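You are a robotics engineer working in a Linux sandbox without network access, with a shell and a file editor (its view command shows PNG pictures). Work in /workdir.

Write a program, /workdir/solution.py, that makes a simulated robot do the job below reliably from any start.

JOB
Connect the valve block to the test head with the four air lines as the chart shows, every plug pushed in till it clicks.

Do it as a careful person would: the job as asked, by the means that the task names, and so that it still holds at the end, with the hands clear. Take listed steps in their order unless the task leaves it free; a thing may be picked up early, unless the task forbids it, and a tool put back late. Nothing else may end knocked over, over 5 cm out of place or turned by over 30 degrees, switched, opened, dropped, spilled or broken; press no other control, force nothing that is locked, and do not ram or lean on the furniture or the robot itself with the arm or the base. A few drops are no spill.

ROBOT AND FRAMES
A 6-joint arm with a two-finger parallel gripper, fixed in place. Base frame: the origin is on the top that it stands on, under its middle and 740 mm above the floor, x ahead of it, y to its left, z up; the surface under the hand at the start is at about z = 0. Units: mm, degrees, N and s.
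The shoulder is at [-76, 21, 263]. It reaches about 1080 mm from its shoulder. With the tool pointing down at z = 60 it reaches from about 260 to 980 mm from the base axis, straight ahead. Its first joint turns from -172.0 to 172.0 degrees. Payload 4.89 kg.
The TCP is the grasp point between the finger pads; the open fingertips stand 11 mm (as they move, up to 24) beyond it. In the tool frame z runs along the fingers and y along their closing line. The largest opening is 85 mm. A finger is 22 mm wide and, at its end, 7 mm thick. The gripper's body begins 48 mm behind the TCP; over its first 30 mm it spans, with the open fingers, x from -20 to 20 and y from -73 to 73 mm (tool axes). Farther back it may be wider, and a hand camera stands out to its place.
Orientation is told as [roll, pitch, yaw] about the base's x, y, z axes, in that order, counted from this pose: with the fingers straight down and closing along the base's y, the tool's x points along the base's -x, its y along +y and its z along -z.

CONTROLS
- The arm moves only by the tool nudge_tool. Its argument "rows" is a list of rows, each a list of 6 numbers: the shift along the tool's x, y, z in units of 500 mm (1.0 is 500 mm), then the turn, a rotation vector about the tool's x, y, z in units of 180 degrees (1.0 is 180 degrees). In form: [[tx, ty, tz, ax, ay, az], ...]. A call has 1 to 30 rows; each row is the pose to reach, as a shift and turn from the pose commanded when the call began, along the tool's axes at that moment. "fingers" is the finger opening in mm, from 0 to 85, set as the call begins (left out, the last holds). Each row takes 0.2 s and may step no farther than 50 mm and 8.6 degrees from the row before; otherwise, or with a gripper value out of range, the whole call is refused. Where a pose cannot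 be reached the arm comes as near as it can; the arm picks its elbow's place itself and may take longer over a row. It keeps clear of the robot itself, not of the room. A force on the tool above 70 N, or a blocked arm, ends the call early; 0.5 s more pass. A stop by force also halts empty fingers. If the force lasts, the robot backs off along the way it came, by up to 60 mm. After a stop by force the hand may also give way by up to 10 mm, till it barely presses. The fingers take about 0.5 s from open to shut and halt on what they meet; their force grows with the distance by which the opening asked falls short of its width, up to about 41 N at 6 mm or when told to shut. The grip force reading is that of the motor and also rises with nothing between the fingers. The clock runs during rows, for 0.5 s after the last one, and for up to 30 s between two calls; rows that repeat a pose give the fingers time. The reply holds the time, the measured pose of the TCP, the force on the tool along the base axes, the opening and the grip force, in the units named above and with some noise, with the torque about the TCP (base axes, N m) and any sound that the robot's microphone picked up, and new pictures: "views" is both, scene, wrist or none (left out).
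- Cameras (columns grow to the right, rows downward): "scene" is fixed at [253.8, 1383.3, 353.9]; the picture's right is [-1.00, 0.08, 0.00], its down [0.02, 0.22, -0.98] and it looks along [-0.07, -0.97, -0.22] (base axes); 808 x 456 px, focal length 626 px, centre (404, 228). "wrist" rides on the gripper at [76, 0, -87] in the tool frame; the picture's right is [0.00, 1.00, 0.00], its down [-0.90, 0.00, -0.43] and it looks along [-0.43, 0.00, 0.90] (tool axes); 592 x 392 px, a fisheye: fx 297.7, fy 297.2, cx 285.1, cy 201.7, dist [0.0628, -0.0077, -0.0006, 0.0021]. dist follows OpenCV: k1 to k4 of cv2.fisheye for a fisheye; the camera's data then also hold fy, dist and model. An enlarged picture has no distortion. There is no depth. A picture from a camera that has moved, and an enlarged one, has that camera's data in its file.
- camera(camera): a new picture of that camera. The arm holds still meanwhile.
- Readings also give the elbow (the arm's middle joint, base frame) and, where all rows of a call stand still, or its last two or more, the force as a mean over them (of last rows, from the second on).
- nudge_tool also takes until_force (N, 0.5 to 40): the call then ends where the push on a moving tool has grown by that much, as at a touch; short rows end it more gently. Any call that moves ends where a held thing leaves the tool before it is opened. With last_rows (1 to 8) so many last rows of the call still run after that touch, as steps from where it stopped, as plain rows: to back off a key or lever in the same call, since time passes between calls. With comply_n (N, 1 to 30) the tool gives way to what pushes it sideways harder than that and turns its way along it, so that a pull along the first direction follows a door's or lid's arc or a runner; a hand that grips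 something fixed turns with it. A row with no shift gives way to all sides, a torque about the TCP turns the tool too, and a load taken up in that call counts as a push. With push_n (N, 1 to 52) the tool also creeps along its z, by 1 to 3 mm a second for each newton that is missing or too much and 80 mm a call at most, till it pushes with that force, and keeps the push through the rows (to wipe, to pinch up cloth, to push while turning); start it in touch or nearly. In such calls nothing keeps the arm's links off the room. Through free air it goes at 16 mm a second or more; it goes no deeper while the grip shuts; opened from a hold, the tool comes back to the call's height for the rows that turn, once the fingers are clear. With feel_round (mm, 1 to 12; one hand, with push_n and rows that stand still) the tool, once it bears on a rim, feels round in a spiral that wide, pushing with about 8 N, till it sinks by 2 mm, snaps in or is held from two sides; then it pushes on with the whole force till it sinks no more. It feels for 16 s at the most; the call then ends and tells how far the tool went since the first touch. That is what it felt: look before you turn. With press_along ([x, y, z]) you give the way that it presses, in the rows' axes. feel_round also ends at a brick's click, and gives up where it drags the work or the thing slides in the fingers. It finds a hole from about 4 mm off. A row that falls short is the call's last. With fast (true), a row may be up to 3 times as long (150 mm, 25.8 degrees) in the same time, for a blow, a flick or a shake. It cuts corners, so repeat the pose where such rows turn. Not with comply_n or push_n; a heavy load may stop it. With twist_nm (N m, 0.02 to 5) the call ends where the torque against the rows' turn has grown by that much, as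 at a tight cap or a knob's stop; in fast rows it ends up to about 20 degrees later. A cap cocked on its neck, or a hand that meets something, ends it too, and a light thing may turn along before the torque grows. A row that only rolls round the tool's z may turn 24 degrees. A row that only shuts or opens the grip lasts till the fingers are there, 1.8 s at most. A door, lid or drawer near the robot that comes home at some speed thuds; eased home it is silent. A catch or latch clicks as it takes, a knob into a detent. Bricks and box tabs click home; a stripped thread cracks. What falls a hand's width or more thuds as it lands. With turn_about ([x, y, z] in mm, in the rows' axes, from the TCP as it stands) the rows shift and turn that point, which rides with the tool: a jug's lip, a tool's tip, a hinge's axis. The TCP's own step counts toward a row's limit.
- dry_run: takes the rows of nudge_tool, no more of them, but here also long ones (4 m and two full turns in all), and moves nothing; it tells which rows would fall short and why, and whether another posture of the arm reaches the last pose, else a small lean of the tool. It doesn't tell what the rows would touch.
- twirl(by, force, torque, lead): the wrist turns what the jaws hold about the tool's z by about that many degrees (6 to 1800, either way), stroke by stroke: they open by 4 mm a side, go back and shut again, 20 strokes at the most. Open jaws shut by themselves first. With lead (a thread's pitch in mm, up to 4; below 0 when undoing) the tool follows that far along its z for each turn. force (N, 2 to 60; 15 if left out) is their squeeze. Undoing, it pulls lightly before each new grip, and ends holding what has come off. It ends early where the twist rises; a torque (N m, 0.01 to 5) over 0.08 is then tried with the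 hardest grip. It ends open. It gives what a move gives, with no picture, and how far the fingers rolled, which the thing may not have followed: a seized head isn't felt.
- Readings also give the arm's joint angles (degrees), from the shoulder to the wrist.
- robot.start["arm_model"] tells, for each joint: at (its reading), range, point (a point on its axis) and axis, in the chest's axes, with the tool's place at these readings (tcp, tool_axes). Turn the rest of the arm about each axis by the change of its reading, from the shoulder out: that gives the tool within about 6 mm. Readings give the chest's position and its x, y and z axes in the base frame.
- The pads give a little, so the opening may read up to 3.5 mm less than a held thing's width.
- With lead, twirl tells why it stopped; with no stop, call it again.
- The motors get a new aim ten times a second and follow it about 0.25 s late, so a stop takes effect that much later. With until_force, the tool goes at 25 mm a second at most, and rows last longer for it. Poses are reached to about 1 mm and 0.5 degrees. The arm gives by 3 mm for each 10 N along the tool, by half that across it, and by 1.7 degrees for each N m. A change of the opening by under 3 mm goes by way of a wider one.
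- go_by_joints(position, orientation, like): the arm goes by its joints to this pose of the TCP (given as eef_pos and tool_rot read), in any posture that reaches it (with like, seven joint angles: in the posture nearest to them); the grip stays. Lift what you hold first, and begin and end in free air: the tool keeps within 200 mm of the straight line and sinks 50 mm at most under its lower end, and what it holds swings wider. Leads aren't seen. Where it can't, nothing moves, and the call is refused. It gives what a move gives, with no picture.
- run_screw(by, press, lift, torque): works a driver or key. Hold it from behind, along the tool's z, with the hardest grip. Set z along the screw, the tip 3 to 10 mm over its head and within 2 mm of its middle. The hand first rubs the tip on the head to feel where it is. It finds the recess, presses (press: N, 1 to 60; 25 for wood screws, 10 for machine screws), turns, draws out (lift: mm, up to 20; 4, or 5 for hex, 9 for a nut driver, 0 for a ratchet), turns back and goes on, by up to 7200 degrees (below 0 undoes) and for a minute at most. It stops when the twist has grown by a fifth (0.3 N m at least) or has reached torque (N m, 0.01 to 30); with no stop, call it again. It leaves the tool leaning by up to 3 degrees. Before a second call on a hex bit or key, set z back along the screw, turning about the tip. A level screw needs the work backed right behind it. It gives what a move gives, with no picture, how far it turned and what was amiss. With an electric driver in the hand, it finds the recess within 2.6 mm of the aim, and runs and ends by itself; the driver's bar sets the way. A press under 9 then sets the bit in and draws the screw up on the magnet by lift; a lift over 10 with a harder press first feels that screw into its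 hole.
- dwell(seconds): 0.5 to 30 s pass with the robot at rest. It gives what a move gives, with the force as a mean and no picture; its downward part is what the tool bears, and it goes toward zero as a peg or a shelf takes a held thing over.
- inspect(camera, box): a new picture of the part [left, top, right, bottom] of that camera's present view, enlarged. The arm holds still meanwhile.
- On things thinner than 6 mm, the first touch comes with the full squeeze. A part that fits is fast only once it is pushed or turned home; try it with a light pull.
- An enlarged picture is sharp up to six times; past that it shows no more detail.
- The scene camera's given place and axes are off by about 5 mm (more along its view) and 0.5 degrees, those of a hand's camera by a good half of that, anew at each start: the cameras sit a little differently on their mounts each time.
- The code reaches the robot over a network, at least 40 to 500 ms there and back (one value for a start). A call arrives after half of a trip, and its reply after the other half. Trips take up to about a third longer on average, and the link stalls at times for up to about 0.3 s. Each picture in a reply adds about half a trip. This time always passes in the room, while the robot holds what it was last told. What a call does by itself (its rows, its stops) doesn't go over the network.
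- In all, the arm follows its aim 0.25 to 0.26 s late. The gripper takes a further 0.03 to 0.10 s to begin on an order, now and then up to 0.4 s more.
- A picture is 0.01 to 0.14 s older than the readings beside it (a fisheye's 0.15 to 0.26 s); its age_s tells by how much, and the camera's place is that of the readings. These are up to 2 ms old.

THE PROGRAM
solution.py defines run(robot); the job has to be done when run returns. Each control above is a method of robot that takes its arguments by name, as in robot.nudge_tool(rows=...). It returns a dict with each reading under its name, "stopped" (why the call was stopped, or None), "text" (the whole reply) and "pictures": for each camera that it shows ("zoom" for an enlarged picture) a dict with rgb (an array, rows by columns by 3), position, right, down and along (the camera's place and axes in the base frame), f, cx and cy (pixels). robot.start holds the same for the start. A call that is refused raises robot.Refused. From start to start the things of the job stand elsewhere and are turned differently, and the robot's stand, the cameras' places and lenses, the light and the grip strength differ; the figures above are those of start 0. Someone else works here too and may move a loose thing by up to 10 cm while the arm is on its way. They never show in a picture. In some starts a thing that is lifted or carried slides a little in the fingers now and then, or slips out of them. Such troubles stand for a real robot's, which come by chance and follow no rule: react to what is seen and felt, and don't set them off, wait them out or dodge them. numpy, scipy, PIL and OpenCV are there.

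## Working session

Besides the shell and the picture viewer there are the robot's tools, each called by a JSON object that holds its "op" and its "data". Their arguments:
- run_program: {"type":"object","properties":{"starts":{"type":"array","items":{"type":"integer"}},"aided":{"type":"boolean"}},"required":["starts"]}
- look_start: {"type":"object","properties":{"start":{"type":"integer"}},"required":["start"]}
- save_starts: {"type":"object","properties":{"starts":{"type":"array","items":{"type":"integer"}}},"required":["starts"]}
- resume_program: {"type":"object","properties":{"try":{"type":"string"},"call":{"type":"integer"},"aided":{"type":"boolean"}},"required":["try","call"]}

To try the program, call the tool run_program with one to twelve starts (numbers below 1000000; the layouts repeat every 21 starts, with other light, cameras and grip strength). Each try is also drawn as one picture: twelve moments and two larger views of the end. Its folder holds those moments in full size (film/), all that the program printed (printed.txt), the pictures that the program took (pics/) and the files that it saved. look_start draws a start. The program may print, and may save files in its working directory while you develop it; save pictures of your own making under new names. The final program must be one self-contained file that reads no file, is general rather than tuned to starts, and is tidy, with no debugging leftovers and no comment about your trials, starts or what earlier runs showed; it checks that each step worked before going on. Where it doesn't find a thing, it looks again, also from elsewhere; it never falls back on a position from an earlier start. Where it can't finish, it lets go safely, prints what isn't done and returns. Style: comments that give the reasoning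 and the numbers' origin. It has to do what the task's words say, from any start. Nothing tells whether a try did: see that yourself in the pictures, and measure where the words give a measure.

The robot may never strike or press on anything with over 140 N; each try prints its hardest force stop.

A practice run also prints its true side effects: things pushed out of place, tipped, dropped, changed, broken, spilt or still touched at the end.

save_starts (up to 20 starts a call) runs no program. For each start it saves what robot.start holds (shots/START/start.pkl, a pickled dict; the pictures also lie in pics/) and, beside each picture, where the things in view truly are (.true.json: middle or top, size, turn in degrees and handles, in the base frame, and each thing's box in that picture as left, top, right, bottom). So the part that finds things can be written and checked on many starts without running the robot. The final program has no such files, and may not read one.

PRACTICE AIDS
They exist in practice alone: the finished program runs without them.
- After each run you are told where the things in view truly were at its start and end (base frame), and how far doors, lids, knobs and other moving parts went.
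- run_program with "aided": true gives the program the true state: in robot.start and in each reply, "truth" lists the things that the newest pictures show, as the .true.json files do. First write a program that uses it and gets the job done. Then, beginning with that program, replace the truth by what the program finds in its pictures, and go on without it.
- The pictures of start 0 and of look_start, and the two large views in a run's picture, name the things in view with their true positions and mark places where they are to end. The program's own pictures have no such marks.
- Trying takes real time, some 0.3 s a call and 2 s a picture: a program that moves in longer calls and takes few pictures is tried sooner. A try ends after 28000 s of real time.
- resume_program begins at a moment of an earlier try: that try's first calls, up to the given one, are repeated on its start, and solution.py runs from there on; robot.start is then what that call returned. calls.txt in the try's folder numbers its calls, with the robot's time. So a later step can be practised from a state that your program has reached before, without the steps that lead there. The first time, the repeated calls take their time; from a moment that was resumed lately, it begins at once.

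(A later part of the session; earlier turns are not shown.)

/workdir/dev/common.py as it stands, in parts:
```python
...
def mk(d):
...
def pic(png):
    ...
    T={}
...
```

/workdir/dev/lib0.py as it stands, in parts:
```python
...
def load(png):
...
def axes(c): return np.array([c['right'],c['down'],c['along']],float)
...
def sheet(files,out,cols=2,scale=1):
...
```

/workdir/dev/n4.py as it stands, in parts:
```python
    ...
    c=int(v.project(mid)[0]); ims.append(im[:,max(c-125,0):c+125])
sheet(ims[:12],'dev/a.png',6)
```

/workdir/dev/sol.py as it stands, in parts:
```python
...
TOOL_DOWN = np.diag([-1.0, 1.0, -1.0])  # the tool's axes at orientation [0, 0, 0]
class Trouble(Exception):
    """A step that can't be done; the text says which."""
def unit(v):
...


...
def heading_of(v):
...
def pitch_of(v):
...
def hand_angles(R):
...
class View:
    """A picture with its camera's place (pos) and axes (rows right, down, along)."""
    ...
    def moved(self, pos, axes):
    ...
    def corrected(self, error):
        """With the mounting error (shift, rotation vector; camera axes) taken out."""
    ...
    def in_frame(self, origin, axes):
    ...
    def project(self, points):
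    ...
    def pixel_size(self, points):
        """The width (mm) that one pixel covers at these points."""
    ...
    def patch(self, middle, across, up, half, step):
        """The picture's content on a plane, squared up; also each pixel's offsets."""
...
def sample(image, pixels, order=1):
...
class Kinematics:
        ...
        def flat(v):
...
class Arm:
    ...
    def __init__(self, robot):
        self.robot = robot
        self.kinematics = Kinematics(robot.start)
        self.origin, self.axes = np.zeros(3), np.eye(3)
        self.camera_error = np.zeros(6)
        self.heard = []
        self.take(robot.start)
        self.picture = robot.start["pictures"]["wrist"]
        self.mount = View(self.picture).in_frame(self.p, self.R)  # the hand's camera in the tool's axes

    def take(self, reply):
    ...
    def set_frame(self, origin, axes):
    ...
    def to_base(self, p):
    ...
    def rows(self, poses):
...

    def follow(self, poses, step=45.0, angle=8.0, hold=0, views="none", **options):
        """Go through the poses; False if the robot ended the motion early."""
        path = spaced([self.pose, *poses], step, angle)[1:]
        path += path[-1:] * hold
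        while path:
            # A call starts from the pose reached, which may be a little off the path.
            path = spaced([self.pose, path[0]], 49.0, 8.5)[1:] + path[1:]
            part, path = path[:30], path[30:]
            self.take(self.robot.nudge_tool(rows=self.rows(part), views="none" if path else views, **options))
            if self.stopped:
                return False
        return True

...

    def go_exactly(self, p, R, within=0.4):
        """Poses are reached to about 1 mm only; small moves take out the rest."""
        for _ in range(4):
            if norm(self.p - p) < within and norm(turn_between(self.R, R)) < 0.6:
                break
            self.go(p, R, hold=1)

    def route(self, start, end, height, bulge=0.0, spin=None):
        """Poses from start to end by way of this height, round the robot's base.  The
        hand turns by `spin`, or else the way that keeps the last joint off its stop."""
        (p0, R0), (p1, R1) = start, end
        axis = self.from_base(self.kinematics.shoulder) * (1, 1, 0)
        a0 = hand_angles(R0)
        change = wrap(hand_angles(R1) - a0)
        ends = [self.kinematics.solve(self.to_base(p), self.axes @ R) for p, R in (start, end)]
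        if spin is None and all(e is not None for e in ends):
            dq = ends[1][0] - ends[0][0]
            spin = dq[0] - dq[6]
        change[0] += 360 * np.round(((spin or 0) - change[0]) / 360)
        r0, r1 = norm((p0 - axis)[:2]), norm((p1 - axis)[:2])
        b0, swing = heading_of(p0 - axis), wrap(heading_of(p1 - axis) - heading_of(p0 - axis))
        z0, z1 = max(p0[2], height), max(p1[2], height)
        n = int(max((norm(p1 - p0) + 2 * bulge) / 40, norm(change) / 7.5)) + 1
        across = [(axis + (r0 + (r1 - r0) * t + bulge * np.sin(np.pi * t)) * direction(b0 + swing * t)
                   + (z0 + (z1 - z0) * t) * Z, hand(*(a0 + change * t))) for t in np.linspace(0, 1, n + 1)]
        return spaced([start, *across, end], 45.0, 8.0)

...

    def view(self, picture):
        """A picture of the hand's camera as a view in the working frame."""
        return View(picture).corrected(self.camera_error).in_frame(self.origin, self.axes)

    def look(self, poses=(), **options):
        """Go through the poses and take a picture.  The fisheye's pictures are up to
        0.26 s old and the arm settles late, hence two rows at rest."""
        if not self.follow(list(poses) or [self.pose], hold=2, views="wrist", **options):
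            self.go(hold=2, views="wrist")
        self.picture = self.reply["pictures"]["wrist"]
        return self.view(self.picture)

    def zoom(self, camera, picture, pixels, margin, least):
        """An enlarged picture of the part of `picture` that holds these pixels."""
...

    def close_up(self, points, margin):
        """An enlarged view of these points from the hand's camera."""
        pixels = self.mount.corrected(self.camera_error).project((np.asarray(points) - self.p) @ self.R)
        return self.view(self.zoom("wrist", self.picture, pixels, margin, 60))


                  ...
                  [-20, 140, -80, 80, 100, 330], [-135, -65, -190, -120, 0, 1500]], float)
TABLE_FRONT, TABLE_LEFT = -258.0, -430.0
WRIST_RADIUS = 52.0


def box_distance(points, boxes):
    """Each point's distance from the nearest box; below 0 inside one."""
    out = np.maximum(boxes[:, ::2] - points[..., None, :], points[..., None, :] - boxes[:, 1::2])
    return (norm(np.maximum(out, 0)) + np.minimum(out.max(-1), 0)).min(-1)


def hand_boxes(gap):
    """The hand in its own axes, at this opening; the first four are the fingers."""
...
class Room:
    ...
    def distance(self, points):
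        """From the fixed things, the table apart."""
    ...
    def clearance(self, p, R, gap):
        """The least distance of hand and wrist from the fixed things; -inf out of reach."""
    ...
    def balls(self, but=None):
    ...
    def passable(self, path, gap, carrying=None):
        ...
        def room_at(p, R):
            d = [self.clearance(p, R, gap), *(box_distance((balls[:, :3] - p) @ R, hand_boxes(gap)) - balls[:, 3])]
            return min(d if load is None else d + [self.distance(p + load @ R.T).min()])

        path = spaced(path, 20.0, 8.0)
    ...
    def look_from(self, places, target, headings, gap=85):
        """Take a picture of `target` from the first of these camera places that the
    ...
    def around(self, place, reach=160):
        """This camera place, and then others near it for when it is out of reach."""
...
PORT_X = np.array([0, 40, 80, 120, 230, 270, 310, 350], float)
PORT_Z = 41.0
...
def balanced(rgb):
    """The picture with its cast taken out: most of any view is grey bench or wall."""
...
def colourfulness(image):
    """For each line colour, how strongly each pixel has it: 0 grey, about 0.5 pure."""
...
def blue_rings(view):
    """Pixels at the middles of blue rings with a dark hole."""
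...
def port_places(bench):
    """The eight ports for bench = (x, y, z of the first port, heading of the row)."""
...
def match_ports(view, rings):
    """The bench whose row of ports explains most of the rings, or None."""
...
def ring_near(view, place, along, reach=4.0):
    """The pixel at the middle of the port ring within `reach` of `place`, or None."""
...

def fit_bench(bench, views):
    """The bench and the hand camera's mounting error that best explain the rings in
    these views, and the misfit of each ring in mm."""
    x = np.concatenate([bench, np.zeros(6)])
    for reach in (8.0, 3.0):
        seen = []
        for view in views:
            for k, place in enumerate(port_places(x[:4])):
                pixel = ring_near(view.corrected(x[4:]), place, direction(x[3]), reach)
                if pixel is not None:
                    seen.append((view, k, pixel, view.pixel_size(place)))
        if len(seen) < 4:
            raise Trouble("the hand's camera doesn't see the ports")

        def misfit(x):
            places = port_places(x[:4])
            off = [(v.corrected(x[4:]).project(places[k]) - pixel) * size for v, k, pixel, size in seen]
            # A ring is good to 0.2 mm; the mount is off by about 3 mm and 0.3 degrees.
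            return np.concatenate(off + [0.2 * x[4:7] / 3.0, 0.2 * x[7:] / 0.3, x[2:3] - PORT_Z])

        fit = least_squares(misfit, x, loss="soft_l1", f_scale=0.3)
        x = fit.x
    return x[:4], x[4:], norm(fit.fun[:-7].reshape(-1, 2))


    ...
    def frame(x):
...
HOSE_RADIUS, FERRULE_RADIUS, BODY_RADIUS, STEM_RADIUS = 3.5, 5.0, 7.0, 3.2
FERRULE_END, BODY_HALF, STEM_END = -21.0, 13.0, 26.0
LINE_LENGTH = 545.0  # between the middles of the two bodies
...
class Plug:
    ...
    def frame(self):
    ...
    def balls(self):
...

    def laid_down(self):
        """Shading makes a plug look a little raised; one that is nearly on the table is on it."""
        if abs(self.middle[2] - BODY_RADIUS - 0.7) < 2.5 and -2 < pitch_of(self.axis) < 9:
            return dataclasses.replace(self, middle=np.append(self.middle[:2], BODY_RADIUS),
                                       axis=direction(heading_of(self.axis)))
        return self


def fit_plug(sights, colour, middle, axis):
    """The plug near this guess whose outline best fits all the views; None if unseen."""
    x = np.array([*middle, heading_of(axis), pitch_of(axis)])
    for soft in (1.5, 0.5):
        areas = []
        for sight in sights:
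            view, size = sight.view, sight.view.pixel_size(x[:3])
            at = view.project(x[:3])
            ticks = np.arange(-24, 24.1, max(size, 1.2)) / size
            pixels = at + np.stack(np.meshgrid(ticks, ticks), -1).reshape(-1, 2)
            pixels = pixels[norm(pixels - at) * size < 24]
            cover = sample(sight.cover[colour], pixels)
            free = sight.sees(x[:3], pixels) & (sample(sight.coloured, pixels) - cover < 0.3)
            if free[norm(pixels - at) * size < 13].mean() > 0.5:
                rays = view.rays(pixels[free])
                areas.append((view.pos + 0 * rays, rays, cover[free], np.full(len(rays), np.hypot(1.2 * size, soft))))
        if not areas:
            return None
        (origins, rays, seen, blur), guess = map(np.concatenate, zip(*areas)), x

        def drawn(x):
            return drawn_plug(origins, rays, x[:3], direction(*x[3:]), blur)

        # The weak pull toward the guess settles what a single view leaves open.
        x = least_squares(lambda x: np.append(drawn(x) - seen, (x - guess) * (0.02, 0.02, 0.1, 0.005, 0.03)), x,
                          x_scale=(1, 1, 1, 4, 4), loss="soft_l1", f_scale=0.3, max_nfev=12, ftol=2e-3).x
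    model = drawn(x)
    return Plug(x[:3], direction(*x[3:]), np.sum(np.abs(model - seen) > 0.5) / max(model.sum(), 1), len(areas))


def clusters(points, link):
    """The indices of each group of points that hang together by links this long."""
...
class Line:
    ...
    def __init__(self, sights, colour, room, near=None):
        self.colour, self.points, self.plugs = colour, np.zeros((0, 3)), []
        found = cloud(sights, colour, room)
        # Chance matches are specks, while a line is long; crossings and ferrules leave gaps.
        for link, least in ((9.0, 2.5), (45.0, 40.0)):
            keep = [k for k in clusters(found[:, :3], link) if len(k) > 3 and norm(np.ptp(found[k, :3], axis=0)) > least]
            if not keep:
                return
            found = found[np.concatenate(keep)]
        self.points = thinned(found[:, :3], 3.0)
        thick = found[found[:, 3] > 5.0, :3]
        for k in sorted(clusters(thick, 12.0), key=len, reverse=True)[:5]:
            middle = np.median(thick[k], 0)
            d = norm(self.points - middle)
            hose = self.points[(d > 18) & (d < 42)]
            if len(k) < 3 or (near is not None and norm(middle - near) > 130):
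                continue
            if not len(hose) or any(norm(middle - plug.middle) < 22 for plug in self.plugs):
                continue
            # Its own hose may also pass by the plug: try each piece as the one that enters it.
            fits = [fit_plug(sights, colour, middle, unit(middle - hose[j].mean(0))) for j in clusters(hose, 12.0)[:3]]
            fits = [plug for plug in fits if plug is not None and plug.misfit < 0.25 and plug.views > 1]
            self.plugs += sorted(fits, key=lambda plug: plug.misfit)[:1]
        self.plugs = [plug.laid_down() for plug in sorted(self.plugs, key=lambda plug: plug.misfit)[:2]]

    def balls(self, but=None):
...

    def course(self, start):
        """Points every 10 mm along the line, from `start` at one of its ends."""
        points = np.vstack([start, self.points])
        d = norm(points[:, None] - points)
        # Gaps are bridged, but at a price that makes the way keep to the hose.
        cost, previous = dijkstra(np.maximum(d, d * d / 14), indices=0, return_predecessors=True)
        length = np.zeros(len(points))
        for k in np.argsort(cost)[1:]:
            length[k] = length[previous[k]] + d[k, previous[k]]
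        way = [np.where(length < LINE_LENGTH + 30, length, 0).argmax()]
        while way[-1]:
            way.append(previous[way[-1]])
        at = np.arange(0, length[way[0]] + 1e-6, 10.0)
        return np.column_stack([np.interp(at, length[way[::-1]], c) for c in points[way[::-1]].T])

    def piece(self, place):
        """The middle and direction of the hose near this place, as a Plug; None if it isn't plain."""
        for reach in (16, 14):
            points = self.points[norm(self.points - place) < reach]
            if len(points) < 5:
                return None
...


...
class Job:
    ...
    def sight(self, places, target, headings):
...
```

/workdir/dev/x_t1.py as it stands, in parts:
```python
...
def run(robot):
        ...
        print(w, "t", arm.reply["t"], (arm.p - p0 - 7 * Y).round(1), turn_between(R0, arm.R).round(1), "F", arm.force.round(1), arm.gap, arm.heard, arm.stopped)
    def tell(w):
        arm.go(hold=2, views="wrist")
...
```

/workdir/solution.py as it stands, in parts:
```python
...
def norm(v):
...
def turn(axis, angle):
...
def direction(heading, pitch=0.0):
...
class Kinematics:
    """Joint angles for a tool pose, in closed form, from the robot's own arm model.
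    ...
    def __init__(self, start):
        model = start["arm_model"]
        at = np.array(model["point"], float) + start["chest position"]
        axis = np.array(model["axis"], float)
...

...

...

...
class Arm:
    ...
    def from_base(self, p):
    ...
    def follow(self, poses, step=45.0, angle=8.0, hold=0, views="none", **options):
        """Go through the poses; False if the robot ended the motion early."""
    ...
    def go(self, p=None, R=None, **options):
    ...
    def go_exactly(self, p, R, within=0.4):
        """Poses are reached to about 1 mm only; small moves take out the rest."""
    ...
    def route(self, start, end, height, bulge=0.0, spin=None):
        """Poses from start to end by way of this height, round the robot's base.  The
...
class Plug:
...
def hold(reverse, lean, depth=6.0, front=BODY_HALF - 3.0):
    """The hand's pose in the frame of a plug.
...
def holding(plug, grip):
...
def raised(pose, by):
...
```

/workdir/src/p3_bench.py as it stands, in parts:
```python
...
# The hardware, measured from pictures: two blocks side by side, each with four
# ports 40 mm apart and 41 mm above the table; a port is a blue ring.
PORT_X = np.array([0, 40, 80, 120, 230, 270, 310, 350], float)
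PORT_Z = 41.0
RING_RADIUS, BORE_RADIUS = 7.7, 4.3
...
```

{"op": "resume_program", "data": {"try": "014_start12", "call": 42, "aided": true}}

```text
start 12: the program crashed; ended at 69 s after 9 calls; force stops 0; side effects: al green line b is still touched; picture: runs/018_start12/film.png
truly, at the start (base frame, mm): blue air line middle [533.0, 379.0, 7.0]; blue air plug middle [795.0, 454.0, 7.0], turned 115.0 degrees; blue air plug middle [261.0, 342.0, 7.0], turned -84.0 degrees; yellow air line middle [502.0, 342.0, 5.0]; yellow air plug middle [776.0, 361.0, 7.0], turned -93.0 degrees; yellow air plug middle [246.0, 257.0, 7.0], turned 133.0 degrees; green air line middle [376.0, 307.0, 4.0]; green air plug middle [652.0, 304.0, 7.0], turned 80.0 degrees; green air plug middle [99.0, 311.0, 7.0], turned 87.0 degrees; red air line middle [436.0, 382.0, 7.0]; red air plug middle [711.0, 374.0, 7.0], turned -93.0 degrees; red air plug middle [162.0, 416.0, 7.0], turned 81.0 degrees
truly, at the end (base frame, mm): blue air line middle [533.0, 379.0, 7.0]; blue air plug middle [795.0, 454.0, 7.0], turned 115.0 degrees; blue air plug middle [261.0, 342.0, 7.0], turned -84.0 degrees; yellow air line middle [502.0, 341.0, 5.0]; yellow air plug middle [776.0, 361.0, 7.0], turned -93.0 degrees; yellow air plug middle [243.0, 259.0, 8.0], turned 131.0 degrees; green air line middle [374.0, 307.0, 12.0]; green air plug middle [650.0, 304.0, 7.0], turned -90.0 degrees; green air plug middle [99.0, 310.0, 43.0], turned 85.0 degrees; red air line middle [436.0, 382.0, 7.0]; red air plug middle [711.0, 374.0, 7.0], turned -93.0 degrees; red air plug middle [162.0, 416.0, 7.0], turned 81.0 degrees
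table 51.1 [466.1 -75.5  30.2] [-1.781e+02 -1.660e+01  1.000e-01] in hand [ 2.   0.4 24.8] 7.0 tilt 90 [-0.2  0.3  0. ] [-0.01, -0.01, 0.01] 14.0
5 53.1 [466.1 -75.7  35.6] [-1.781e+02 -1.660e+01  1.000e-01] in hand [ 1.9  0.2 25.2] 12.0 tilt 90 [ 0.2 -0.1 -0.2] [0.01, 0.02, -0.01] 14.0
15 55.1 [467.  -74.9  45.8] [-1.781e+02 -1.660e+01  1.000e-01] in hand [ 2.2 -0.  24.5] 23.0 tilt 90 [ 0.   0.3 -0.4] [0.03, 0.0, 0.0] 14.0
33 57.4 [466.  -75.5  65.9] [-1.781e+02 -1.660e+01  1.000e-01] in hand [ 2.2  0.4 24.5] 43.0 tilt 90 [-0.2  0.   0.1] [0.0, 0.0, 0.02] 14.0
wait 69.1 [466.  -75.6  65.9] [-1.781e+02 -1.660e+01  1.000e-01] in hand [ 2.2  0.3 24.5] 43.0 tilt 90 [-0.1  0.1 -0.3] [0.03, 0.05, 0.01] 14.0
Traceback (most recent call last):
  File "solution.py", line 1554, in run
    path = arm.route(arm.pose, end, 0, 0, 90)
  File "solution.py", line 333, in route
    axis = self.from_base(self.kinematics.shoulder) * (1, 1, 0)
                          ^^^^^^^^^^^^^^^
AttributeError: 'Arm' object has no attribute 'kinematics'
```

```bash
cd /workdir; sed -i 's/^PORT_Z = 41.0/PORT_Z = 40.0/; s/40 mm apart and 41 mm above/40 mm apart and 40 mm above/' src/p3_bench.py; python - <<'E'
import pickle
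st=pickle.load(open('shots/12/start.pkl','rb'))
s=open('dev/x_t1.py').read()
s=s[:s.index('    def tell')]+'''    arm.kinematics = Kinematics(%r)
    plug = Plug(arm.from_base([99.5, 310.5, 7]) - 2.5 * direction(1.9), direction(1.9))
    grip = hold(True, 26)
    arm.go(fingers=24, hold=2)
    arm.go(arm.p + 10 * Z)
    arm.go(*raised(holding(plug, grip), 5))
    arm.go_exactly(*holding(plug, grip))
    arm.go(fingers=0, hold=2)
    tip_t = (plug.middle + 26 * plug.axis - arm.p) @ arm.R * (1, 0, 1)
    arm.go(arm.p + 60 * Z)
    end = holding(Plug(np.array([350, -56, 70.0]), Y), grip)
    arm.follow(arm.route(arm.pose, end, 0, 0, 90), step=30)
    target, R = np.array([349.0, 0, 40]), end[1]
    def tip(): return (arm.p + arm.R @ tip_t - target)
    for dx, dz in ((0, 0), (0, 1), (0, 2), (0, 3), (0, 4), (0, -1), (0, -2), (0, -3), (1, 0), (2, 0), (3, 0), (-1, 0), (-2, 0), (-3, 0)):
        aim = target + dx * X + dz * Z - R @ tip_t
        arm.go_exactly(aim - 3 * Y, R)
        a = tip()
        arm.go(aim + 6 * Y, R, step=1.5, until_force=8, hold=2)
        print(dx, dz, "from", a.round(1), "to", tip().round(1), "F", arm.force.round(1), bool(arm.stopped), arm.heard)
        arm.go(aim - 3 * Y, R, step=3)
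    arm.go_exactly(target - R @ tip_t - 3 * Y, R)
    arm.go(arm.p + 18 * Y, R, step=1.5, until_force=16, hold=2)
    print("push", tip().round(1), "F", arm.force.round(1), bool(arm.stopped), arm.heard)
    for k in range(7):
        arm.go(arm.p - (0.8 + 0.1 * k) * Y, hold=2); print("pull", tip().round(1), "F", arm.force.round(1), arm.heard)
''' % {k:st[k] for k in ('arm_model','chest position')}
open('dev/x_t1.py','w').write(s)
E
cat src/p*.py dev/x_t1.py > solution.py
```

```text
(no output)
```

{"op": "resume_program", "data": {"try": "014_start12", "call": 42}}

```text
start 12: the program ran to its end; ended at 161 s after 93 calls; force stops 0; side effects: al green line b is still touched; picture: runs/019_start12/film.png
truly, at the start (base frame, mm): blue air line middle [533.0, 379.0, 7.0]; blue air plug middle [795.0, 454.0, 7.0], turned 115.0 degrees; blue air plug middle [261.0, 342.0, 7.0], turned -84.0 degrees; yellow air line middle [502.0, 342.0, 5.0]; yellow air plug middle [776.0, 361.0, 7.0], turned -93.0 degrees; yellow air plug middle [246.0, 257.0, 7.0], turned 133.0 degrees; green air line middle [376.0, 307.0, 4.0]; green air plug middle [652.0, 304.0, 7.0], turned 80.0 degrees; green air plug middle [99.0, 311.0, 7.0], turned 87.0 degrees; red air line middle [436.0, 382.0, 7.0]; red air plug middle [711.0, 374.0, 7.0], turned -93.0 degrees; red air plug middle [162.0, 416.0, 7.0], turned 81.0 degrees
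truly, at the end (base frame, mm): blue air line middle [534.0, 381.0, 7.0]; blue air plug middle [795.0, 454.0, 7.0], turned 115.0 degrees; blue air plug middle [262.0, 343.0, 7.0], turned -80.0 degrees; yellow air line middle [502.0, 343.0, 6.0]; yellow air plug middle [776.0, 359.0, 7.0], turned 87.0 degrees; yellow air plug middle [244.0, 261.0, 7.0], turned -61.0 degrees; green air line middle [406.0, 319.0, 13.0]; green air plug middle [667.0, 297.0, 7.0], turned -86.0 degrees; green air plug middle [225.0, 248.0, 40.0], turned 179.0 degrees; red air line middle [436.0, 383.0, 7.0]; red air plug middle [711.0, 376.0, 8.0], turned -91.0 degrees; red air plug middle [162.0, 418.0, 7.0], turned 81.0 degrees
0 0 from [ 0.4 -3.1  0.1] to [-0.   4.6  0.5] F [ 1.9 -3.  -2.3] False []
0 1 from [-0.2 -2.9  1.1] to [0.4 4.4 0.6] F [-3.5 -3.3  1.9] False []
0 2 from [ 0.7 -3.2  1.9] to [0.1 5.3 1.3] F [ 2.2 -2.6 -0.8] False []
0 3 from [-0.6 -2.9  3.2] to [-0.1  0.   2.6] F [ 0.9 -1.5 -1. ] True []
0 4 from [-1.1 -2.9  4.3] to [-0.4 -0.9  4.6] F [ 0.6 -0.7  0.2] True []
0 -1 from [ 0.5 -2.6 -0.9] to [0.1 1.2 0.5] F [0.3 0.2 0.2] True []
0 -2 from [ 1.  -3.5 -1.7] to [ 0.1 -0.5 -2.1] F [-0.9 -1.2  0.9] True []
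0 -3 from [ 1.  -2.2 -2.8] to [ 1.9 -0.7 -4. ] F [ 0.9 -1.   0. ] True []
1 0 from [ 1.  -3.  -0.4] to [0.2 4.4 0.3] F [-1.4 -2.9 -1.3] False []
2 0 from [ 2.  -2.8 -0.2] to [0.3 5.1 0.2] F [-3.2 -2.7 -2. ] False []
3 0 from [ 3.1 -1.9 -0.2] to [ 2.  -0.4 -0. ] F [-0.4 -0.1  0.3] True []
-1 0 from [-0.6 -3.3  0.2] to [0.3 3.5 0.1] F [ 1.2 -0.9  0.9] True []
-2 0 from [-2.4 -3.1  0.1] to [-2.6 -0.6  0.4] F [ 0.6 -0.3 -0.8] True []
-3 0 from [-2.7 -3.3  0.1] to [-1.7 -0.4  0.4] F [ 0.5 -0.5 -0.3] True []
push [ 0.1 11.3  0.2] F [ 2.  -9.  -2.7] False ['snap']
pull [ 0.1 11.3  0.2] F [ 2.9 -7.9 -1.9] ['snap']
pull [ 0.2 11.4  0.5] F [ 0.6 -5.5 -4.4] ['snap']
pull [ 0.1 11.3  0.6] F [ 2.  -2.9 -4.7] ['snap']
pull [ 0.2 11.4  0.7] F [ 2.4  1.2 -3.4] ['snap']
pull [ 0.2 11.3  0.7] F [-1.6  6.  -3.1] ['snap']
pull [ 0.2 11.   0.5] F [ 1.9  9.3 -1.4] ['snap']
pull [0.3 9.9 0.5] F [ 2.1  9.2 -0.4] ['snap']
```

```bash
cd /workdir; cat > dev/n5.py <<'E'
from common import *
np.set_printoptions(suppress=True,precision=3)
D=pickle.load(open('dev/inhand.pkl','rb'))
for r in [D[0],D[4],D[12],D[17],D[36],D[38]]:
    t=r['tries'][0]; v=mk(t['view']); p,R=t['pose']
    print(r['s'],r['port'],r['err'].round(2),'pos',((v.pos-p)@R).round(2),'centre',v.centre,'\n',v.axes@R)
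for f in sorted(glob.glob('runs/014_start12/pics/*.json'))[:9]:
    c=json.load(open(f)); print(f[-16:],c['position'],c['along'],c['cx'],c['cy'],c['f'])
E
python dev/n5.py
```

```text
20 5 [-1.74  0.64  7.15  0.18  0.28  0.1 ] pos [ 74.    -2.38 -81.34] centre [280.8 133.1] 
 [[-0.     1.    -0.004]
 [-0.904 -0.002 -0.428]
 [-0.428  0.004  0.904]]
20 1 [-1.74  0.64  7.15  0.18  0.28  0.1 ] pos [ 71.72  -0.91 -81.53] centre [275.5  26.7] 
 [[-0.     1.    -0.006]
 [-0.904 -0.003 -0.427]
 [-0.427  0.005  0.904]]
12 7 [ 0.73 -0.49 -4.36 -0.2  -0.14 -0.24] pos [ 79.58   1.54 -91.43] centre [297.7 128.2] 
 [[ 0.002  1.     0.005]
 [-0.901  0.003 -0.434]
 [-0.434 -0.003  0.901]]
12 1 [ 0.73 -0.49 -4.36 -0.2  -0.14 -0.24] pos [ 77.9   -0.18 -91.82] centre [301.2  13.1] 
 [[ 0.002  1.     0.005]
 [-0.901  0.004 -0.433]
 [-0.433 -0.003  0.901]]
10 7 [ 1.65 -2.44  0.97 -0.13  0.19  0.42] pos [ 79.24   1.17 -85.46] centre [317.8 111.5] 
 [[-0.005  1.    -0.007]
 [-0.902 -0.007 -0.432]
 [-0.432  0.004  0.902]]
10 4 [ 1.65 -2.44  0.97 -0.13  0.19  0.42] pos [ 76.6    1.92 -85.83] centre [329.7 -67.2] 
 [[-0.005  1.    -0.005]
 [-0.901 -0.007 -0.434]
 [-0.434  0.003  0.901]]
s/000_scene.json [1217.4, 881.8, 336.7] [-0.7542, -0.6193, -0.2183] 404.0 228.0 617.9
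s/000_wrist.json [161.8, 434.7, 453.2] [0.431, -0.0009, -0.9024] 285.1 201.7 297.7
cs/001_zoom.json [1217.4, 881.8, 336.7] [-0.7542, -0.6193, -0.2183] 404.0 228.0 1619.3
s/003_wrist.json [393.5, 576.0, 290.1] [0.0005, -0.8606, -0.5092] 285.1 201.7 297.7
cs/004_zoom.json [393.4, 576.0, 290.1] [0.0007, -0.8606, -0.5092] 294.9 349.3 494.4
s/006_wrist.json [248.0, 460.2, 211.7] [0.5101, -0.7413, -0.4361] 285.1 201.7 297.7
s/009_wrist.json [285.8, 440.4, 180.1] [-0.0052, -0.8847, -0.4661] 285.1 201.7 297.7
cs/010_zoom.json [285.8, 440.4, 180.1] [-0.005, -0.8847, -0.4661] 311.1 345.5 797.3
s/012_wrist.json [385.2, 359.2, 267.5] [-0.0042, -0.5702, -0.8215] 285.1 201.7 297.7
```

```bash
cd /workdir; cat > dev/n5.py <<'E'
from common import *
np.set_printoptions(suppress=True,precision=2,linewidth=170)
D=pickle.load(open('dev/inhand.pkl','rb'))
for s in (20,12,10,2):
    A=[];b=[];rows=[]
    for r in D:
        if r['s']!=s: continue
        t=r['tries'][0]; v=mk(t['view']); p,R=t['pose']
        A.append(np.hstack([R,np.eye(3)])); b.append(v.pos-p); rows.append((r['port'],round(hand_angles(R)[1]),(v.pos-p)@R))
    seen=set()
    for k,l,q in rows:
        if (k,l) not in seen: print(s,k,l,q); seen.add((k,l))
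    x,*_=np.linalg.lstsq(np.vstack(A),np.concatenate(b),rcond=None); print(s,x,'res',np.std(np.vstack(A)@x-np.concatenate(b)))
for s in range(6):
    st=pickle.load(open(f'shots/{s}/start.pkl','rb')); R=Rotation.from_euler('xyz',st['tool_rot'],degrees=True).as_matrix()@TOOL_DOWN
    print(s,(np.array(st['pictures']['wrist']['position'])-st['eef_pos'])@R, st['eef_pos'],np.array(st['arm_model']['tcp'])+st['chest position'])
E
python dev/n5.py
```

```text
20 5 -30 [ 74.    -2.38 -81.34]
20 4 -22 [ 73.95  -1.9  -80.97]
20 4 26 [ 71.43  -1.36 -81.2 ]
20 1 18 [ 71.72  -0.91 -81.53]
20 5 26 [ 71.7   -1.31 -81.18]
20 3 18 [ 71.8   -1.3  -81.32]
20 6 -30 [ 73.51  -2.15 -81.28]
20 [ 72.72  -1.75 -81.08  -0.5    0.88   0.63] res 0.16023906837807042
12 7 -26 [ 79.58   1.54 -91.43]
12 5 -30 [ 79.58   1.9  -91.36]
12 4 -22 [ 79.44   1.58 -91.85]
12 1 18 [ 77.9   -0.18 -91.82]
12 2 18 [ 77.8    0.01 -91.84]
12 [ 78.65   0.74 -90.42   1.03   0.27   1.41] res 0.1505429763552035
10 7 -26 [ 79.24   1.17 -85.46]
10 4 -22 [ 79.38   1.42 -85.66]
10 4 26 [ 76.6    1.92 -85.83]
10 1 18 [ 76.77   1.69 -86.04]
10 [ 78.03   1.57 -86.53  -0.27   1.53  -0.28] res 0.14798337721703625
2 6 -30 [ 73.6   -0.52 -83.58]
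2 5 -30 [ 73.87  -0.52 -83.84]
2 [ 81.08 -29.16 -60.24  28.42 -18.4   16.7 ] res 0.14706395642142006
0 [ 75.8  -0.4 -87.7] [9.5, 557.7, 325.2] [  9.6 557.7 325.2]
1 [ 77.55   0.24 -88.04] [550.5, 304.8, 372.7] [550.5 304.8 372.6]
2 [ 75.9  -0.8 -88.3] [259.2, 539.7, 344.4] [259.1 539.7 344.5]
3 [ 76.9   -0.03 -87.6 ] [38.8, -591.4, 342.9] [  39.1 -591.4  343. ]
4 [ 75.9  -0.4 -87.5] [397.9, 422.9, 371.1] [397.8 422.8 371. ]
5 [ 76.7   0.9 -88. ] [150.8, 449.9, 311.7] [150.7 450.1 311.8]
```

```bash
cd /workdir; cat src/p4_chart.py | sed -n 1,106p | grep -n "arm\.\|room\." ; cat > dev/n6.py <<'E'
from common import *
np.set_printoptions(suppress=True,precision=2,linewidth=170)
def finger_middle(mount, views):
    step = 0.25
    light = np.max([mount.moved(mount.pos, mount.axes).__class__.patch(mk(dict(mount.__dict__, rgb=v.rgb)), 11 * X, Y, Z, (70, 16), step)[0].mean(2) for v in views], 0)
    level = np.percentile(light, 80)
    dark = np.clip((0.7 * level - light) / (0.25 * level), 0, 1).astype(np.float32)
    fit = cv2.matchTemplate(dark, dark[:, ::-1][:, 48:-48].copy(), cv2.TM_CCOEFF_NORMED)[0]
    return (fit.argmax() - 48) * step / 2, fit.max(), light, dark
ims=[]
ERR={20:[-1.74,0.64,7.15,0.18,0.28,0.1],12:[0.73,-0.49,-4.36,-0.2,-0.14,-0.24],10:[1.65,-2.44,0.97,-0.13,0.19,0.42],2:[-0.33,2.37,5.1,0.11,-0.18,-0.01]}
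M={20:[72.72,-1.75,-81.08],12:[78.65,0.74,-90.42],10:[78.03,1.57,-86.53],2:[75,-.5,-83]}
for s in (20,12,10,2):
    st=pickle.load(open(f'shots/{s}/start.pkl','rb')); R=Rotation.from_euler('xyz',st['tool_rot'],degrees=True).as_matrix()@TOOL_DOWN
    mount=View(st['pictures']['wrist']).in_frame(np.array(st['eef_pos']),R).corrected(np.array(ERR[s])); mount.pos=np.array(M[s])
    V=[View(pic(f)) for f in sorted(glob.glob(f'runs/014_start{s}/pics/*wrist.png'))[1:7]]
    d,q,light,dark=finger_middle(mount,V); print(s,d,q)
    ims+= [np.dstack([light]*3).clip(0,255).astype(np.uint8),np.dstack([dark*255]*3).astype(np.uint8)]
sheet(ims,'dev/a.png',2)
E
python dev/n6.py
```

```text
94:        wide = room.look_from(room.around(np.array(place)), target, (heading, heading - 15, heading + 15))
99:        view = arm.view(arm.zoom("wrist", arm.picture, ends, 0.55 * np.ptp(ends[:, 0]), 50))
104:            room.chart = (chart[0], chart[1], CHART_BOX)
20 -0.125 0.97275364
12 0.25 0.93997425
10 -0.75 0.9381768
2 -0.5 0.9692243
```

View /workdir/dev/a.png

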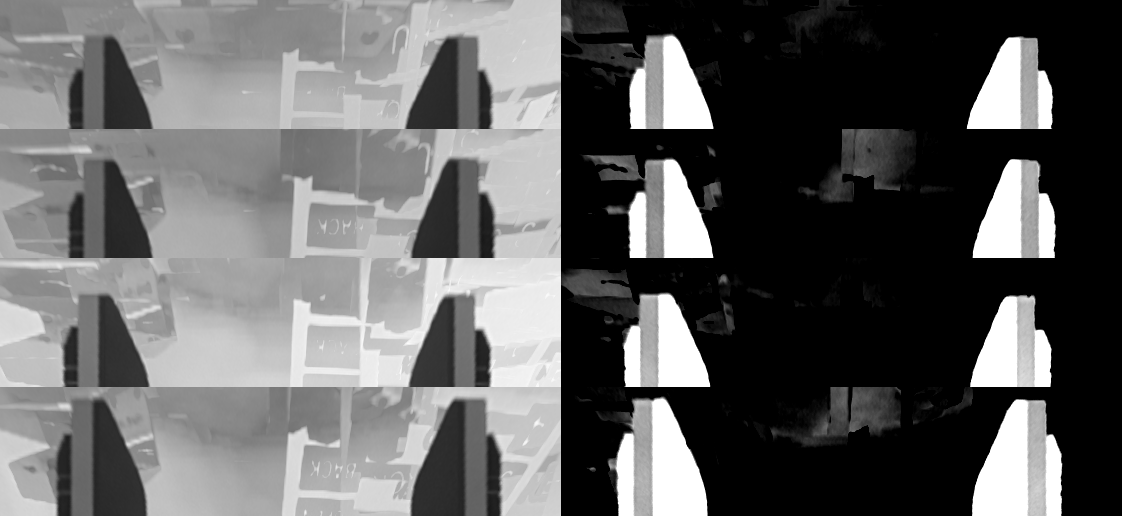

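```bash
cd /workdir; python - <<'E'
s=open('dev/x_t1.py').read()
s=s[:s.index('    grip = hold(True, 26)')]+'''    for depth in (1.0, -0.3, -1.5, -2.5):
        arm.go(fingers=24, hold=2)
        arm.go(arm.p + 12 * Z)
        arm.go(hold=2, views="wrist")
        T = min([t for t in arm.reply["truth"] if t["name"] == "green air plug"], key=lambda t: norm(arm.from_base(t["centre"]) - arm.p))
        plug = Plug(arm.from_base(T["centre"]) - 2.5 * direction(1.9), direction(1.9))
        pose = holding(plug, hold(True, 0, depth, 11))
        arm.go(*raised(pose, 8)); arm.go(*pose); arm.go_exactly(*pose)
        p1 = arm.p
        arm.go(fingers=0, hold=2)
        print(depth, "tip z", (arm.p[2] - 24).round(1), "gap", arm.gap, arm.force.round(1))
        ok = arm.follow([raised(pose, 35), (pose[0] + (-30, -40, 35), turn(Z, 40) @ pose[1])], step=25, views="wrist")
        T = min([t for t in arm.reply["truth"] if t["name"] == "green air plug"], key=lambda t: norm(arm.from_base(t["centre"]) - arm.p))
        print("   ", ok, arm.stopped, arm.gap, ((arm.from_base(T["centre"]) - arm.p) @ arm.R).round(1), T["tilt"])
        if not ok: break
        arm.follow([raised(pose, 35), raised(pose, 2)], step=25)
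'''
open('dev/x_t1.py','w').write(s)
E
cat src/p*.py dev/x_t1.py > solution.py; sed -n 85,106p src/p4_chart.py
```

```text
    return dict(zip(order, zip(*ports)))


def read_chart(arm, room, label_views):
    """The chart stands left of the blocks and behind them; it is looked for there
    first, then farther round."""
    for place, target in (((-40, -200, 330), (-220, 160, 130)), ((-80, -240, 380), (-260, 140, 130)),
                          ((0, -240, 380), (-100, 200, 130)), ((100, -240, 400), (150, 250, 130))):
        heading = heading_of(np.subtract(target, place))
        wide = room.look_from(room.around(np.array(place)), target, (heading, heading - 15, heading + 15))
        bars = {} if wide is None else bars_in(wide)
        if len(bars) < 4:
            continue
        ends = np.concatenate(list(bars.values()))
        view = arm.view(arm.zoom("wrist", arm.picture, ends, 0.55 * np.ptp(ends[:, 0]), 50))
        bars = bars_in(view)
        chart = place_chart(view, bars) if len(bars) == 4 else None
        wiring = None if chart is None else match_chart(view, chart, label_views)
        if wiring is not None:
            room.chart = (chart[0], chart[1], CHART_BOX)
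            return wiring
    raise Trouble("the chart can't be read")
```

{"op": "resume_program", "data": {"try": "014_start12", "call": 42, "aided": true}}

```text
start 12: the program ran to its end; ended at 91 s after 35 calls; force stops 0; side effects: none; picture: runs/020_start12/film.png
truly, at the start (base frame, mm): blue air line middle [533.0, 379.0, 7.0]; blue air plug middle [795.0, 454.0, 7.0], turned 115.0 degrees; blue air plug middle [261.0, 342.0, 7.0], turned -84.0 degrees; yellow air line middle [502.0, 342.0, 5.0]; yellow air plug middle [776.0, 361.0, 7.0], turned -93.0 degrees; yellow air plug middle [246.0, 257.0, 7.0], turned 133.0 degrees; green air line middle [376.0, 307.0, 4.0]; green air plug middle [652.0, 304.0, 7.0], turned 80.0 degrees; green air plug middle [99.0, 311.0, 7.0], turned 87.0 degrees; red air line middle [436.0, 382.0, 7.0]; red air plug middle [711.0, 374.0, 7.0], turned -93.0 degrees; red air plug middle [162.0, 416.0, 7.0], turned 81.0 degrees
truly, at the end (base frame, mm): blue air line middle [533.0, 386.0, 7.0]; blue air plug middle [795.0, 455.0, 7.0], turned 115.0 degrees; blue air plug middle [260.0, 387.0, 7.0], turned -99.0 degrees; yellow air line middle [501.0, 345.0, 5.0]; yellow air plug middle [776.0, 360.0, 7.0], turned -93.0 degrees; yellow air plug middle [234.0, 283.0, 7.0], turned 131.0 degrees; green air line middle [376.0, 325.0, 4.0]; green air plug middle [650.0, 302.0, 7.0], turned 89.0 degrees; green air plug middle [103.0, 359.0, 7.0], turned 76.0 degrees; red air line middle [436.0, 383.0, 7.0]; red air plug middle [711.0, 377.0, 7.0], turned -91.0 degrees; red air plug middle [162.0, 419.0, 7.0], turned 81.0 degrees
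1.0 tip z 5.8 gap 13.5 [ 0.2 -0.1 -0.2]
    True None 13.5 [ 1.3  0.4 23.3] 90
-0.3 tip z 6.7 gap 13.8 [-0.   0.1  0. ]
    True None 13.8 [ 1.5  0.1 23.6] 90
-1.5 tip z 9.2 gap 11.5 [ 0.1 -0.3  0.2]
    False stopped in row 7: the held thing left the tool; the commanded pose is now the measured one 0.1 [11.7 22.4 61.3] 90
```

```bash
cd /workdir; python - <<'E'
import re
def sub(f,a,b,n=1):
    s=open(f).read(); assert s.count(a)>=1,(f,a); open(f,'w').write(s.replace(a,b) if n==0 else s.replace(a,b,n))
f='src/p1_base.py'
sub(f,'''        self.picture = robot.start["pictures"]["wrist"]
        self.mount = View(self.picture).in_frame(self.p, self.R)  # the hand's camera in the tool's axes
''','''        self.picture = robot.start["pictures"]["wrist"]
        self.mount = View(self.picture).in_frame(self.p, self.R)  # the hand's camera in the tool's axes
''')
s=open(f).read()
a=s.index('    def go_exactly'); b=s.index('    def route')
s=s[:a]+s[b:]
a=s.index('    def view(self, picture)'); b=s.index('    def look(self')
s=s[:a]+'''    def raw_view(self, picture):
        """A fresh picture of the hand's camera in the base frame.  The camera's place is
        taken from the tool's, as its own reading is off from that by a mm or two."""
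        view = View(picture)
        return view.moved(self.to_base(self.p + self.R @ self.mount.pos), view.axes)

    def rectified(self, view):
        """A raw view in the working frame, without the camera's mounting error."""
        return view.corrected(self.camera_error).in_frame(self.origin, self.axes)

    def view(self, picture):
        return self.rectified(self.raw_view(picture))

'''+s[b:]
s=s[:s.index('\n    def close_up')]
s=s.replace('''    def follow(self, poses, step=45.0, angle=8.0, hold=0, views="none", **options):
        """Go through the poses; False if the robot ended the motion early."""''','''    def follow(self, poses, step=45.0, angle=8.0, hold=0, views="none", **options):
        """Go through the poses; False if the robot ended the motion early.  The rows are
        reckoned from the measured pose, so each call makes good what the last one missed."""''')
open(f,'w').write(s)

f='src/p2_room.py'
sub(f,'''    out = np.maximum(boxes[:, ::2] - points[..., None, :], points[..., None, :] - boxes[:, 1::2])
    return (norm(np.maximum(out, 0)) + np.minimum(out.max(-1), 0)).min(-1)
''','''    sides, p = boxes.T[:, :, None].astype(np.float32), points.reshape(-1, 3).T[:, None].astype(np.float32, order="C")
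    out = np.maximum(sides[::2] - p, p - sides[1::2])
    d = np.sqrt((np.maximum(out, 0) ** 2).sum(0)) + np.minimum(out.max(0), 0)
    return d.min(0).reshape(points.shape[:-1])
''')
sub(f,'''TABLE_FRONT, TABLE_LEFT = -258.0, -430.0
''','''TABLE_FRONT, TABLE_LEFT = -258.0, -430.0
TABLE = np.array([[TABLE_LEFT - 20, 1000, TABLE_FRONT - 4, 500, -90, 0]])  # with its apron
''')
sub(f,'''            d = [self.clearance(p, R, gap), *(box_distance((balls[:, :3] - p) @ R, hand_boxes(gap)) - balls[:, 3])]
            return min(d if load is None else d + [self.distance(p + load @ R.T).min()])
''','''            near = balls[norm(balls[:, :3] - p) < 200]
            d = np.min(box_distance((near[:, :3] - p) @ R, hand_boxes(gap)) - near[:, 3],
                       initial=self.clearance(p, R, gap))
            return d if load is None else min(d, self.distance(p + load @ R.T).min())
''')

f='src/p3_bench.py'
s=open(f).read()
a=s.index('def fit_bench')
s=s[:a]+'''def between_fingers(mount, views):
    """The pixel midway between the open fingers, where their outlines mirror each other.
    They are the only thing that is dark in all the views."""
    step, reach = 0.25, 48
    light = np.max([view.moved(mount.pos, mount.axes).patch(HALF_PAD * X, Y, Z, (70, 16), step)[0].mean(2)
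                    for view in views], 0)
    dark = np.clip(2.8 - 4 * light / np.percentile(light, 80), 0, 1).astype(np.float32)
    fit = cv2.matchTemplate(dark, dark[:, ::-1][:, reach:-reach].copy(), cv2.TM_CCOEFF_NORMED)[0]
    return mount.project(HALF_PAD * X + (fit.argmax() - reach) * step / 2 * Y) if fit.max() > 0.8 else None


def fit_bench(bench, views, mount, middle):
    """The bench and the hand camera's mounting error that best explain the rings in these
    views and the pixel `middle` between the fingers; also each ring's misfit in mm."""
    x = np.concatenate([bench, np.zeros(6)])
    for reach in (8.0, 3.0):
        seen = []
        for view in views:
            for k, place in enumerate(port_places(x[:4])):
                pixel = ring_near(view.corrected(x[4:]), place, direction(x[3]), reach)
                if pixel is not None:
                    seen.append((view, k, pixel, view.pixel_size(place)))
        if len(seen) < 4:
            raise Trouble("the hand's camera doesn't see the ports")

        def misfit(x):
            places = port_places(x[:4])
            off = [(v.corrected(x[4:]).project(places[k]) - pixel) * size for v, k, pixel, size in seen]
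            aside = 0 if middle is None else (mount.corrected(x[4:]).project(HALF_PAD * X) - middle)[0]
            # A ring is good to 0.2 mm; the mount is off by about 3 mm and 0.3 degrees.
            return np.concatenate(off + [0.2 * x[4:7] / 3.0, 0.2 * x[7:] / 0.3, [x[2] - PORT_Z, 0.5 * aside]])

        fit = least_squares(misfit, x, loss="soft_l1", f_scale=0.3)
        x = fit.x
    return x[:4], x[4:], norm(fit.fun[:-8].reshape(-1, 2))


def use_bench(arm, bench):
    arm.set_frame(bench[:3] * (1, 1, 0), turn(Z, bench[3]))


def measure_bench(arm, room, bench):
    """Set up the bench frame; return close views of the ports' labels.

    The ports are seen from several sides, which also shows how the hand's camera
    sits on its mount."""
    use_bench(arm, bench)
    middle = np.array([175, 0, PORT_Z])
    for place in ((175, -340, 290), (175, -300, 380), (100, -380, 250)):
        view = room.look_from(room.around(np.array(place)), middle, (90, 70, 110))
        if view is None:
            continue
        ends = view.project([(-70, -30, 0), (420, -30, 0), (-70, 30, 80), (420, 30, 80)])
        close = arm.raw_view(arm.zoom("wrist", arm.picture, ends, 0, 100))
        bench = match_ports(close, blue_rings(close))
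        if bench is not None:
            break
    else:
        raise Trouble("the hand's camera doesn't find the ports")
    use_bench(arm, bench)
    room.margin = 25.0
    views, labels = [arm.raw_view(arm.picture)], []
    for place, heading, labelled in (
            ((330, -230, 210), 125, None), ((290, -210, 180), 90, 290), ((190, -130, 270), 90, None),
            ((60, -210, 180), 90, 60), ((20, -230, 210), 60, None),
            ((230, -280, 200), 90, 290), ((120, -280, 200), 90, 60)):
        view = room.look_from(room.around(np.array(place), 80), middle, (heading, heading - 15, heading + 15))
        if view is None:
            continue
        views.append(arm.raw_view(arm.picture))
        if labelled is not None:
            block = view.project([(labelled - 90, 0, 25), (labelled + 90, 0, 80)])
            labels.append(arm.raw_view(arm.zoom("wrist", arm.picture, block, 0, 50)))
        if len(views) >= 6 and len(labels) >= 2:
            bench, error, misses = fit_bench(bench, views + labels, arm.mount, between_fingers(arm.mount, views))
            if (misses < 0.6).sum() >= 24:
                use_bench(arm, bench)
                arm.camera_error, room.margin = error, 15.0
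                return [arm.rectified(view) for view in labels]
    raise Trouble("the pictures of the ports don't agree")
'''
s=s.replace('''PORT_Z = 40.0
''','''PORT_Z = 40.0
PORTS = np.array([[x, 0, PORT_Z] for x in PORT_X])
''')
open(f,'w').write(s)
sub('src/p2_room.py','''WRIST_RADIUS = 52.0
''','''WRIST_RADIUS = 52.0
TIP, HALF_PAD = 24.0, 11.0  # the shut fingers' reach beyond the TCP, and half their width
''')

f='src/p5_lines.py'
s=open(f).read()
a=s.index('    def laid_down'); b=s.index('def fit_plug')
s=s[:a]+'''    def settled(self):
        """Shading makes a plug look about 1 mm higher and 4 degrees more nose-up than it
        is.  One that is nearly on the table can only lie flat."""
        heading, pitch = heading_of(self.axis), pitch_of(self.axis) - 4
        if abs(self.middle[2] - BODY_RADIUS - 0.5) < 2.2 and -7 < pitch < 12 and self.middle[1] > TABLE_FRONT:
            return dataclasses.replace(self, middle=np.append(self.middle[:2], BODY_RADIUS), axis=direction(heading))
        return dataclasses.replace(self, middle=self.middle - 0.8 * Z, axis=direction(heading, pitch))


'''+s[b:]
s=s.replace('''            self.plugs += sorted(fits, key=lambda plug: plug.misfit)[:1]
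        self.plugs = [plug.laid_down() for plug in sorted(self.plugs, key=lambda plug: plug.misfit)[:2]]
''','''            fits = [plug for plug in fits if all(norm(plug.middle - other.middle) > 12 for other in self.plugs)]
            self.plugs += sorted(fits, key=lambda plug: plug.misfit)[:1]
        self.plugs = [plug.settled() for plug in sorted(self.plugs, key=lambda plug: plug.misfit)[:2]]
''')
a=s.index('    def course'); b=s.index('    def piece')
s=s[:a]+'''    def course(self, start, end=None):
        """Points every 10 mm along the line, from `start` at one of its ends to the other.
        Where that end isn't known, the hose is taken to run straight on out of sight."""
        points = np.vstack([start, self.points] + ([] if end is None else [end]))
        d = norm(points[:, None] - points)
        # Gaps are bridged, but at a price that makes the way keep to the hose.
        cost, previous = dijkstra(np.maximum(d, d * d / 14), indices=0, return_predecessors=True)
        length = np.zeros(len(points))
        for k in np.argsort(cost)[1:]:
            length[k] = length[previous[k]] + d[k, previous[k]]
        way = [len(points) - 1 if end is not None else np.where(length < LINE_LENGTH + 30, length, 0).argmax()]
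        while way[-1]:
            way.append(previous[way[-1]])
        points, at = points[way[::-1]], length[way[::-1]]
        if end is None and at[-1] < LINE_LENGTH:
            onward = unit(points[-1] - points[np.searchsorted(at, at[-1] - 50)]) * (1, 1, 0)
            points, at = np.vstack([points, points[-1] + (LINE_LENGTH - at[-1]) * onward]), np.append(at, LINE_LENGTH)
        return np.column_stack([np.interp(np.linspace(0, at[-1], 56), at, c) for c in points.T])

    def lies_on(self, other):
        """The places where this line passes over the other one: there it is the higher."""
        if not len(self.points) or not len(other.points):
            return []
        gap = cKDTree(other.points[:, :2]).query(self.points[:, :2])[0]
        places = []
        for k in clusters(self.points[gap < 7], 15.0):
            mine = self.points[gap < 7][k]
            near = [line.points[norm(line.points[:, None, :2] - mine[:, :2]).min(1) < 14] for line in (self, other)]
            if near[0][:, 2].mean() > near[1][:, 2].mean() + 1.0:
                places.append(mine.mean(0))
        return places

'''+s[b:]
s+='''

def slip_seen(view, colour, plug):
    """How far a held plug that points at the ports is from where it is thought to be, by
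    its body's front edge; None if no such edge is near.  The picture shows the shift
    across its line of sight only: returns its size and direction."""
    front = plug.middle + BODY_HALF * plug.axis
    across = unit(np.cross(X, front - view.pos))
    # Look 4.5 mm to both sides of the stem, where the outline is 5.4 mm off the axis.
    edge = front + 5.4 * Z * np.sign(across[2])
    step = 0.25
    shifts = np.arange(-12, 12, step)
    points = edge + shifts[:, None, None] * across + np.outer((-4.5, -4, 4, 4.5), X)
    strength = sample(colourfulness(balanced(view.rgb))[colour], view.project(points)).mean(1)
    level = ndimage.minimum_filter1d(strength, 8).max()
    inside = np.flatnonzero(ndimage.minimum_filter1d(strength, 8) > 0.7 * level)[:1]
    beyond = [k for k in np.flatnonzero(strength < 0.4 * level) if level > 0.15 and k > inside[0]]
    return (shifts[beyond[0]] - step / 2, across) if beyond else None
'''
open(f,'w').write(s)
E
cat > dev/n7.py <<'E'
from common import *
D=pickle.load(open('dev/inhand.pkl','rb'))
M={20:[72.72,-1.75,-81.08],12:[78.65,0.74,-90.42],10:[78.03,1.57,-86.53],2:[72.7,0,-83.7]}
import sol
sol.balanced=lambda im: im.astype(np.float32)/np.array([.93,1,1.08],np.float32)
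for r in D:
    t=r['tries'][0]; v=mk(t['view']); p,R=t['pose']; v.pos=p+R@M[r['s']]
    plug=Plug(p+R@r['in_hand'][0],R@r['in_hand'][1]); o=slip_seen(v,r['colour'],plug)
    ds=np.array([q['depth'] for q in r['tries']])
    print(r['s'],r['colour'][0],int(round(hand_angles(R)[1])),o and round(o[0],1),'(%.1f)'%-ds[:,1].min() if len(ds)>2 else '',end=' | ')
E
python dev/n7.py
```

```text
20 r -30 0.4 (1.3) | 20 r -30 -0.4 (0.5) | 20 y -22 -0.9 (0.7) | 20 y 26 -1.4  | 20 y 18 -0.1 (-0.2) | 20 y 18 -2.1  | 20 r -30 -0.1 (0.7) | 20 r -30 -0.1 (1.0) | 20 r 26 -1.6  | 20 r 18 -1.1 (-0.7) | 20 b -30 0.6 (1.0) | 20 b -30 0.6  | 12 g -26 -1.6 (-0.1) | 12 g -26 -1.6 (-0.4) | 12 g -26 -0.9 (0.3) | 12 r -30 -0.9  | 12 y -22 -1.9 (-1.1) | 12 y 18 1.1 (1.2) | 12 y 18 -0.9 (0.2) | 12 y 18 -0.4 (0.6) | 12 y 18 -0.6 (-0.3) | 12 y 18 -0.4 (0.2) | 12 y 18 -0.9 (0.0) | 12 g -26 -1.9 (-0.7) | 12 y 18 -0.6 (0.0) | 12 g -26 -2.1 (-0.1) | 12 g -26 -1.9 (-0.5) | 12 g -26 -1.6 (-0.5) | 12 g -26 -1.6 (-0.4) | 12 g -26 -1.6 (-0.3) | 12 g -26 -1.1 (-0.2) | 12 g -26 -1.9 (-0.8) | 12 g -26 -1.9 (-0.5) | 12 g -26 -1.6 (-0.7) | 12 g -26 -1.4 (-0.6) | 12 g 18 -0.4 (1.6) | 10 g -26 -1.4 (1.3) | 10 y -22 -2.1 (0.1) | 10 y 26 -0.9 (-0.5) | 10 y 26 -0.4 (0.0) | 10 y 26 -0.6 (-0.1) | 10 y 26 -0.1 (-0.1) | 10 y 26 -1.9 (0.3) | 10 y 26 -0.4 (0.1) | 10 y 26 -0.9  | 10 y 18 -0.6 (1.6) | 10 y 18 -1.1  | 2 b -30 0.9 (1.6) | 2 b -30 0.4 (1.1) | 2 r -30 0.4 (0.8) | 2 r -30 0.1 (0.6) | 2 b -30 -0.4 (0.4) | 2 b -30 -0.1 (0.3) | 
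```

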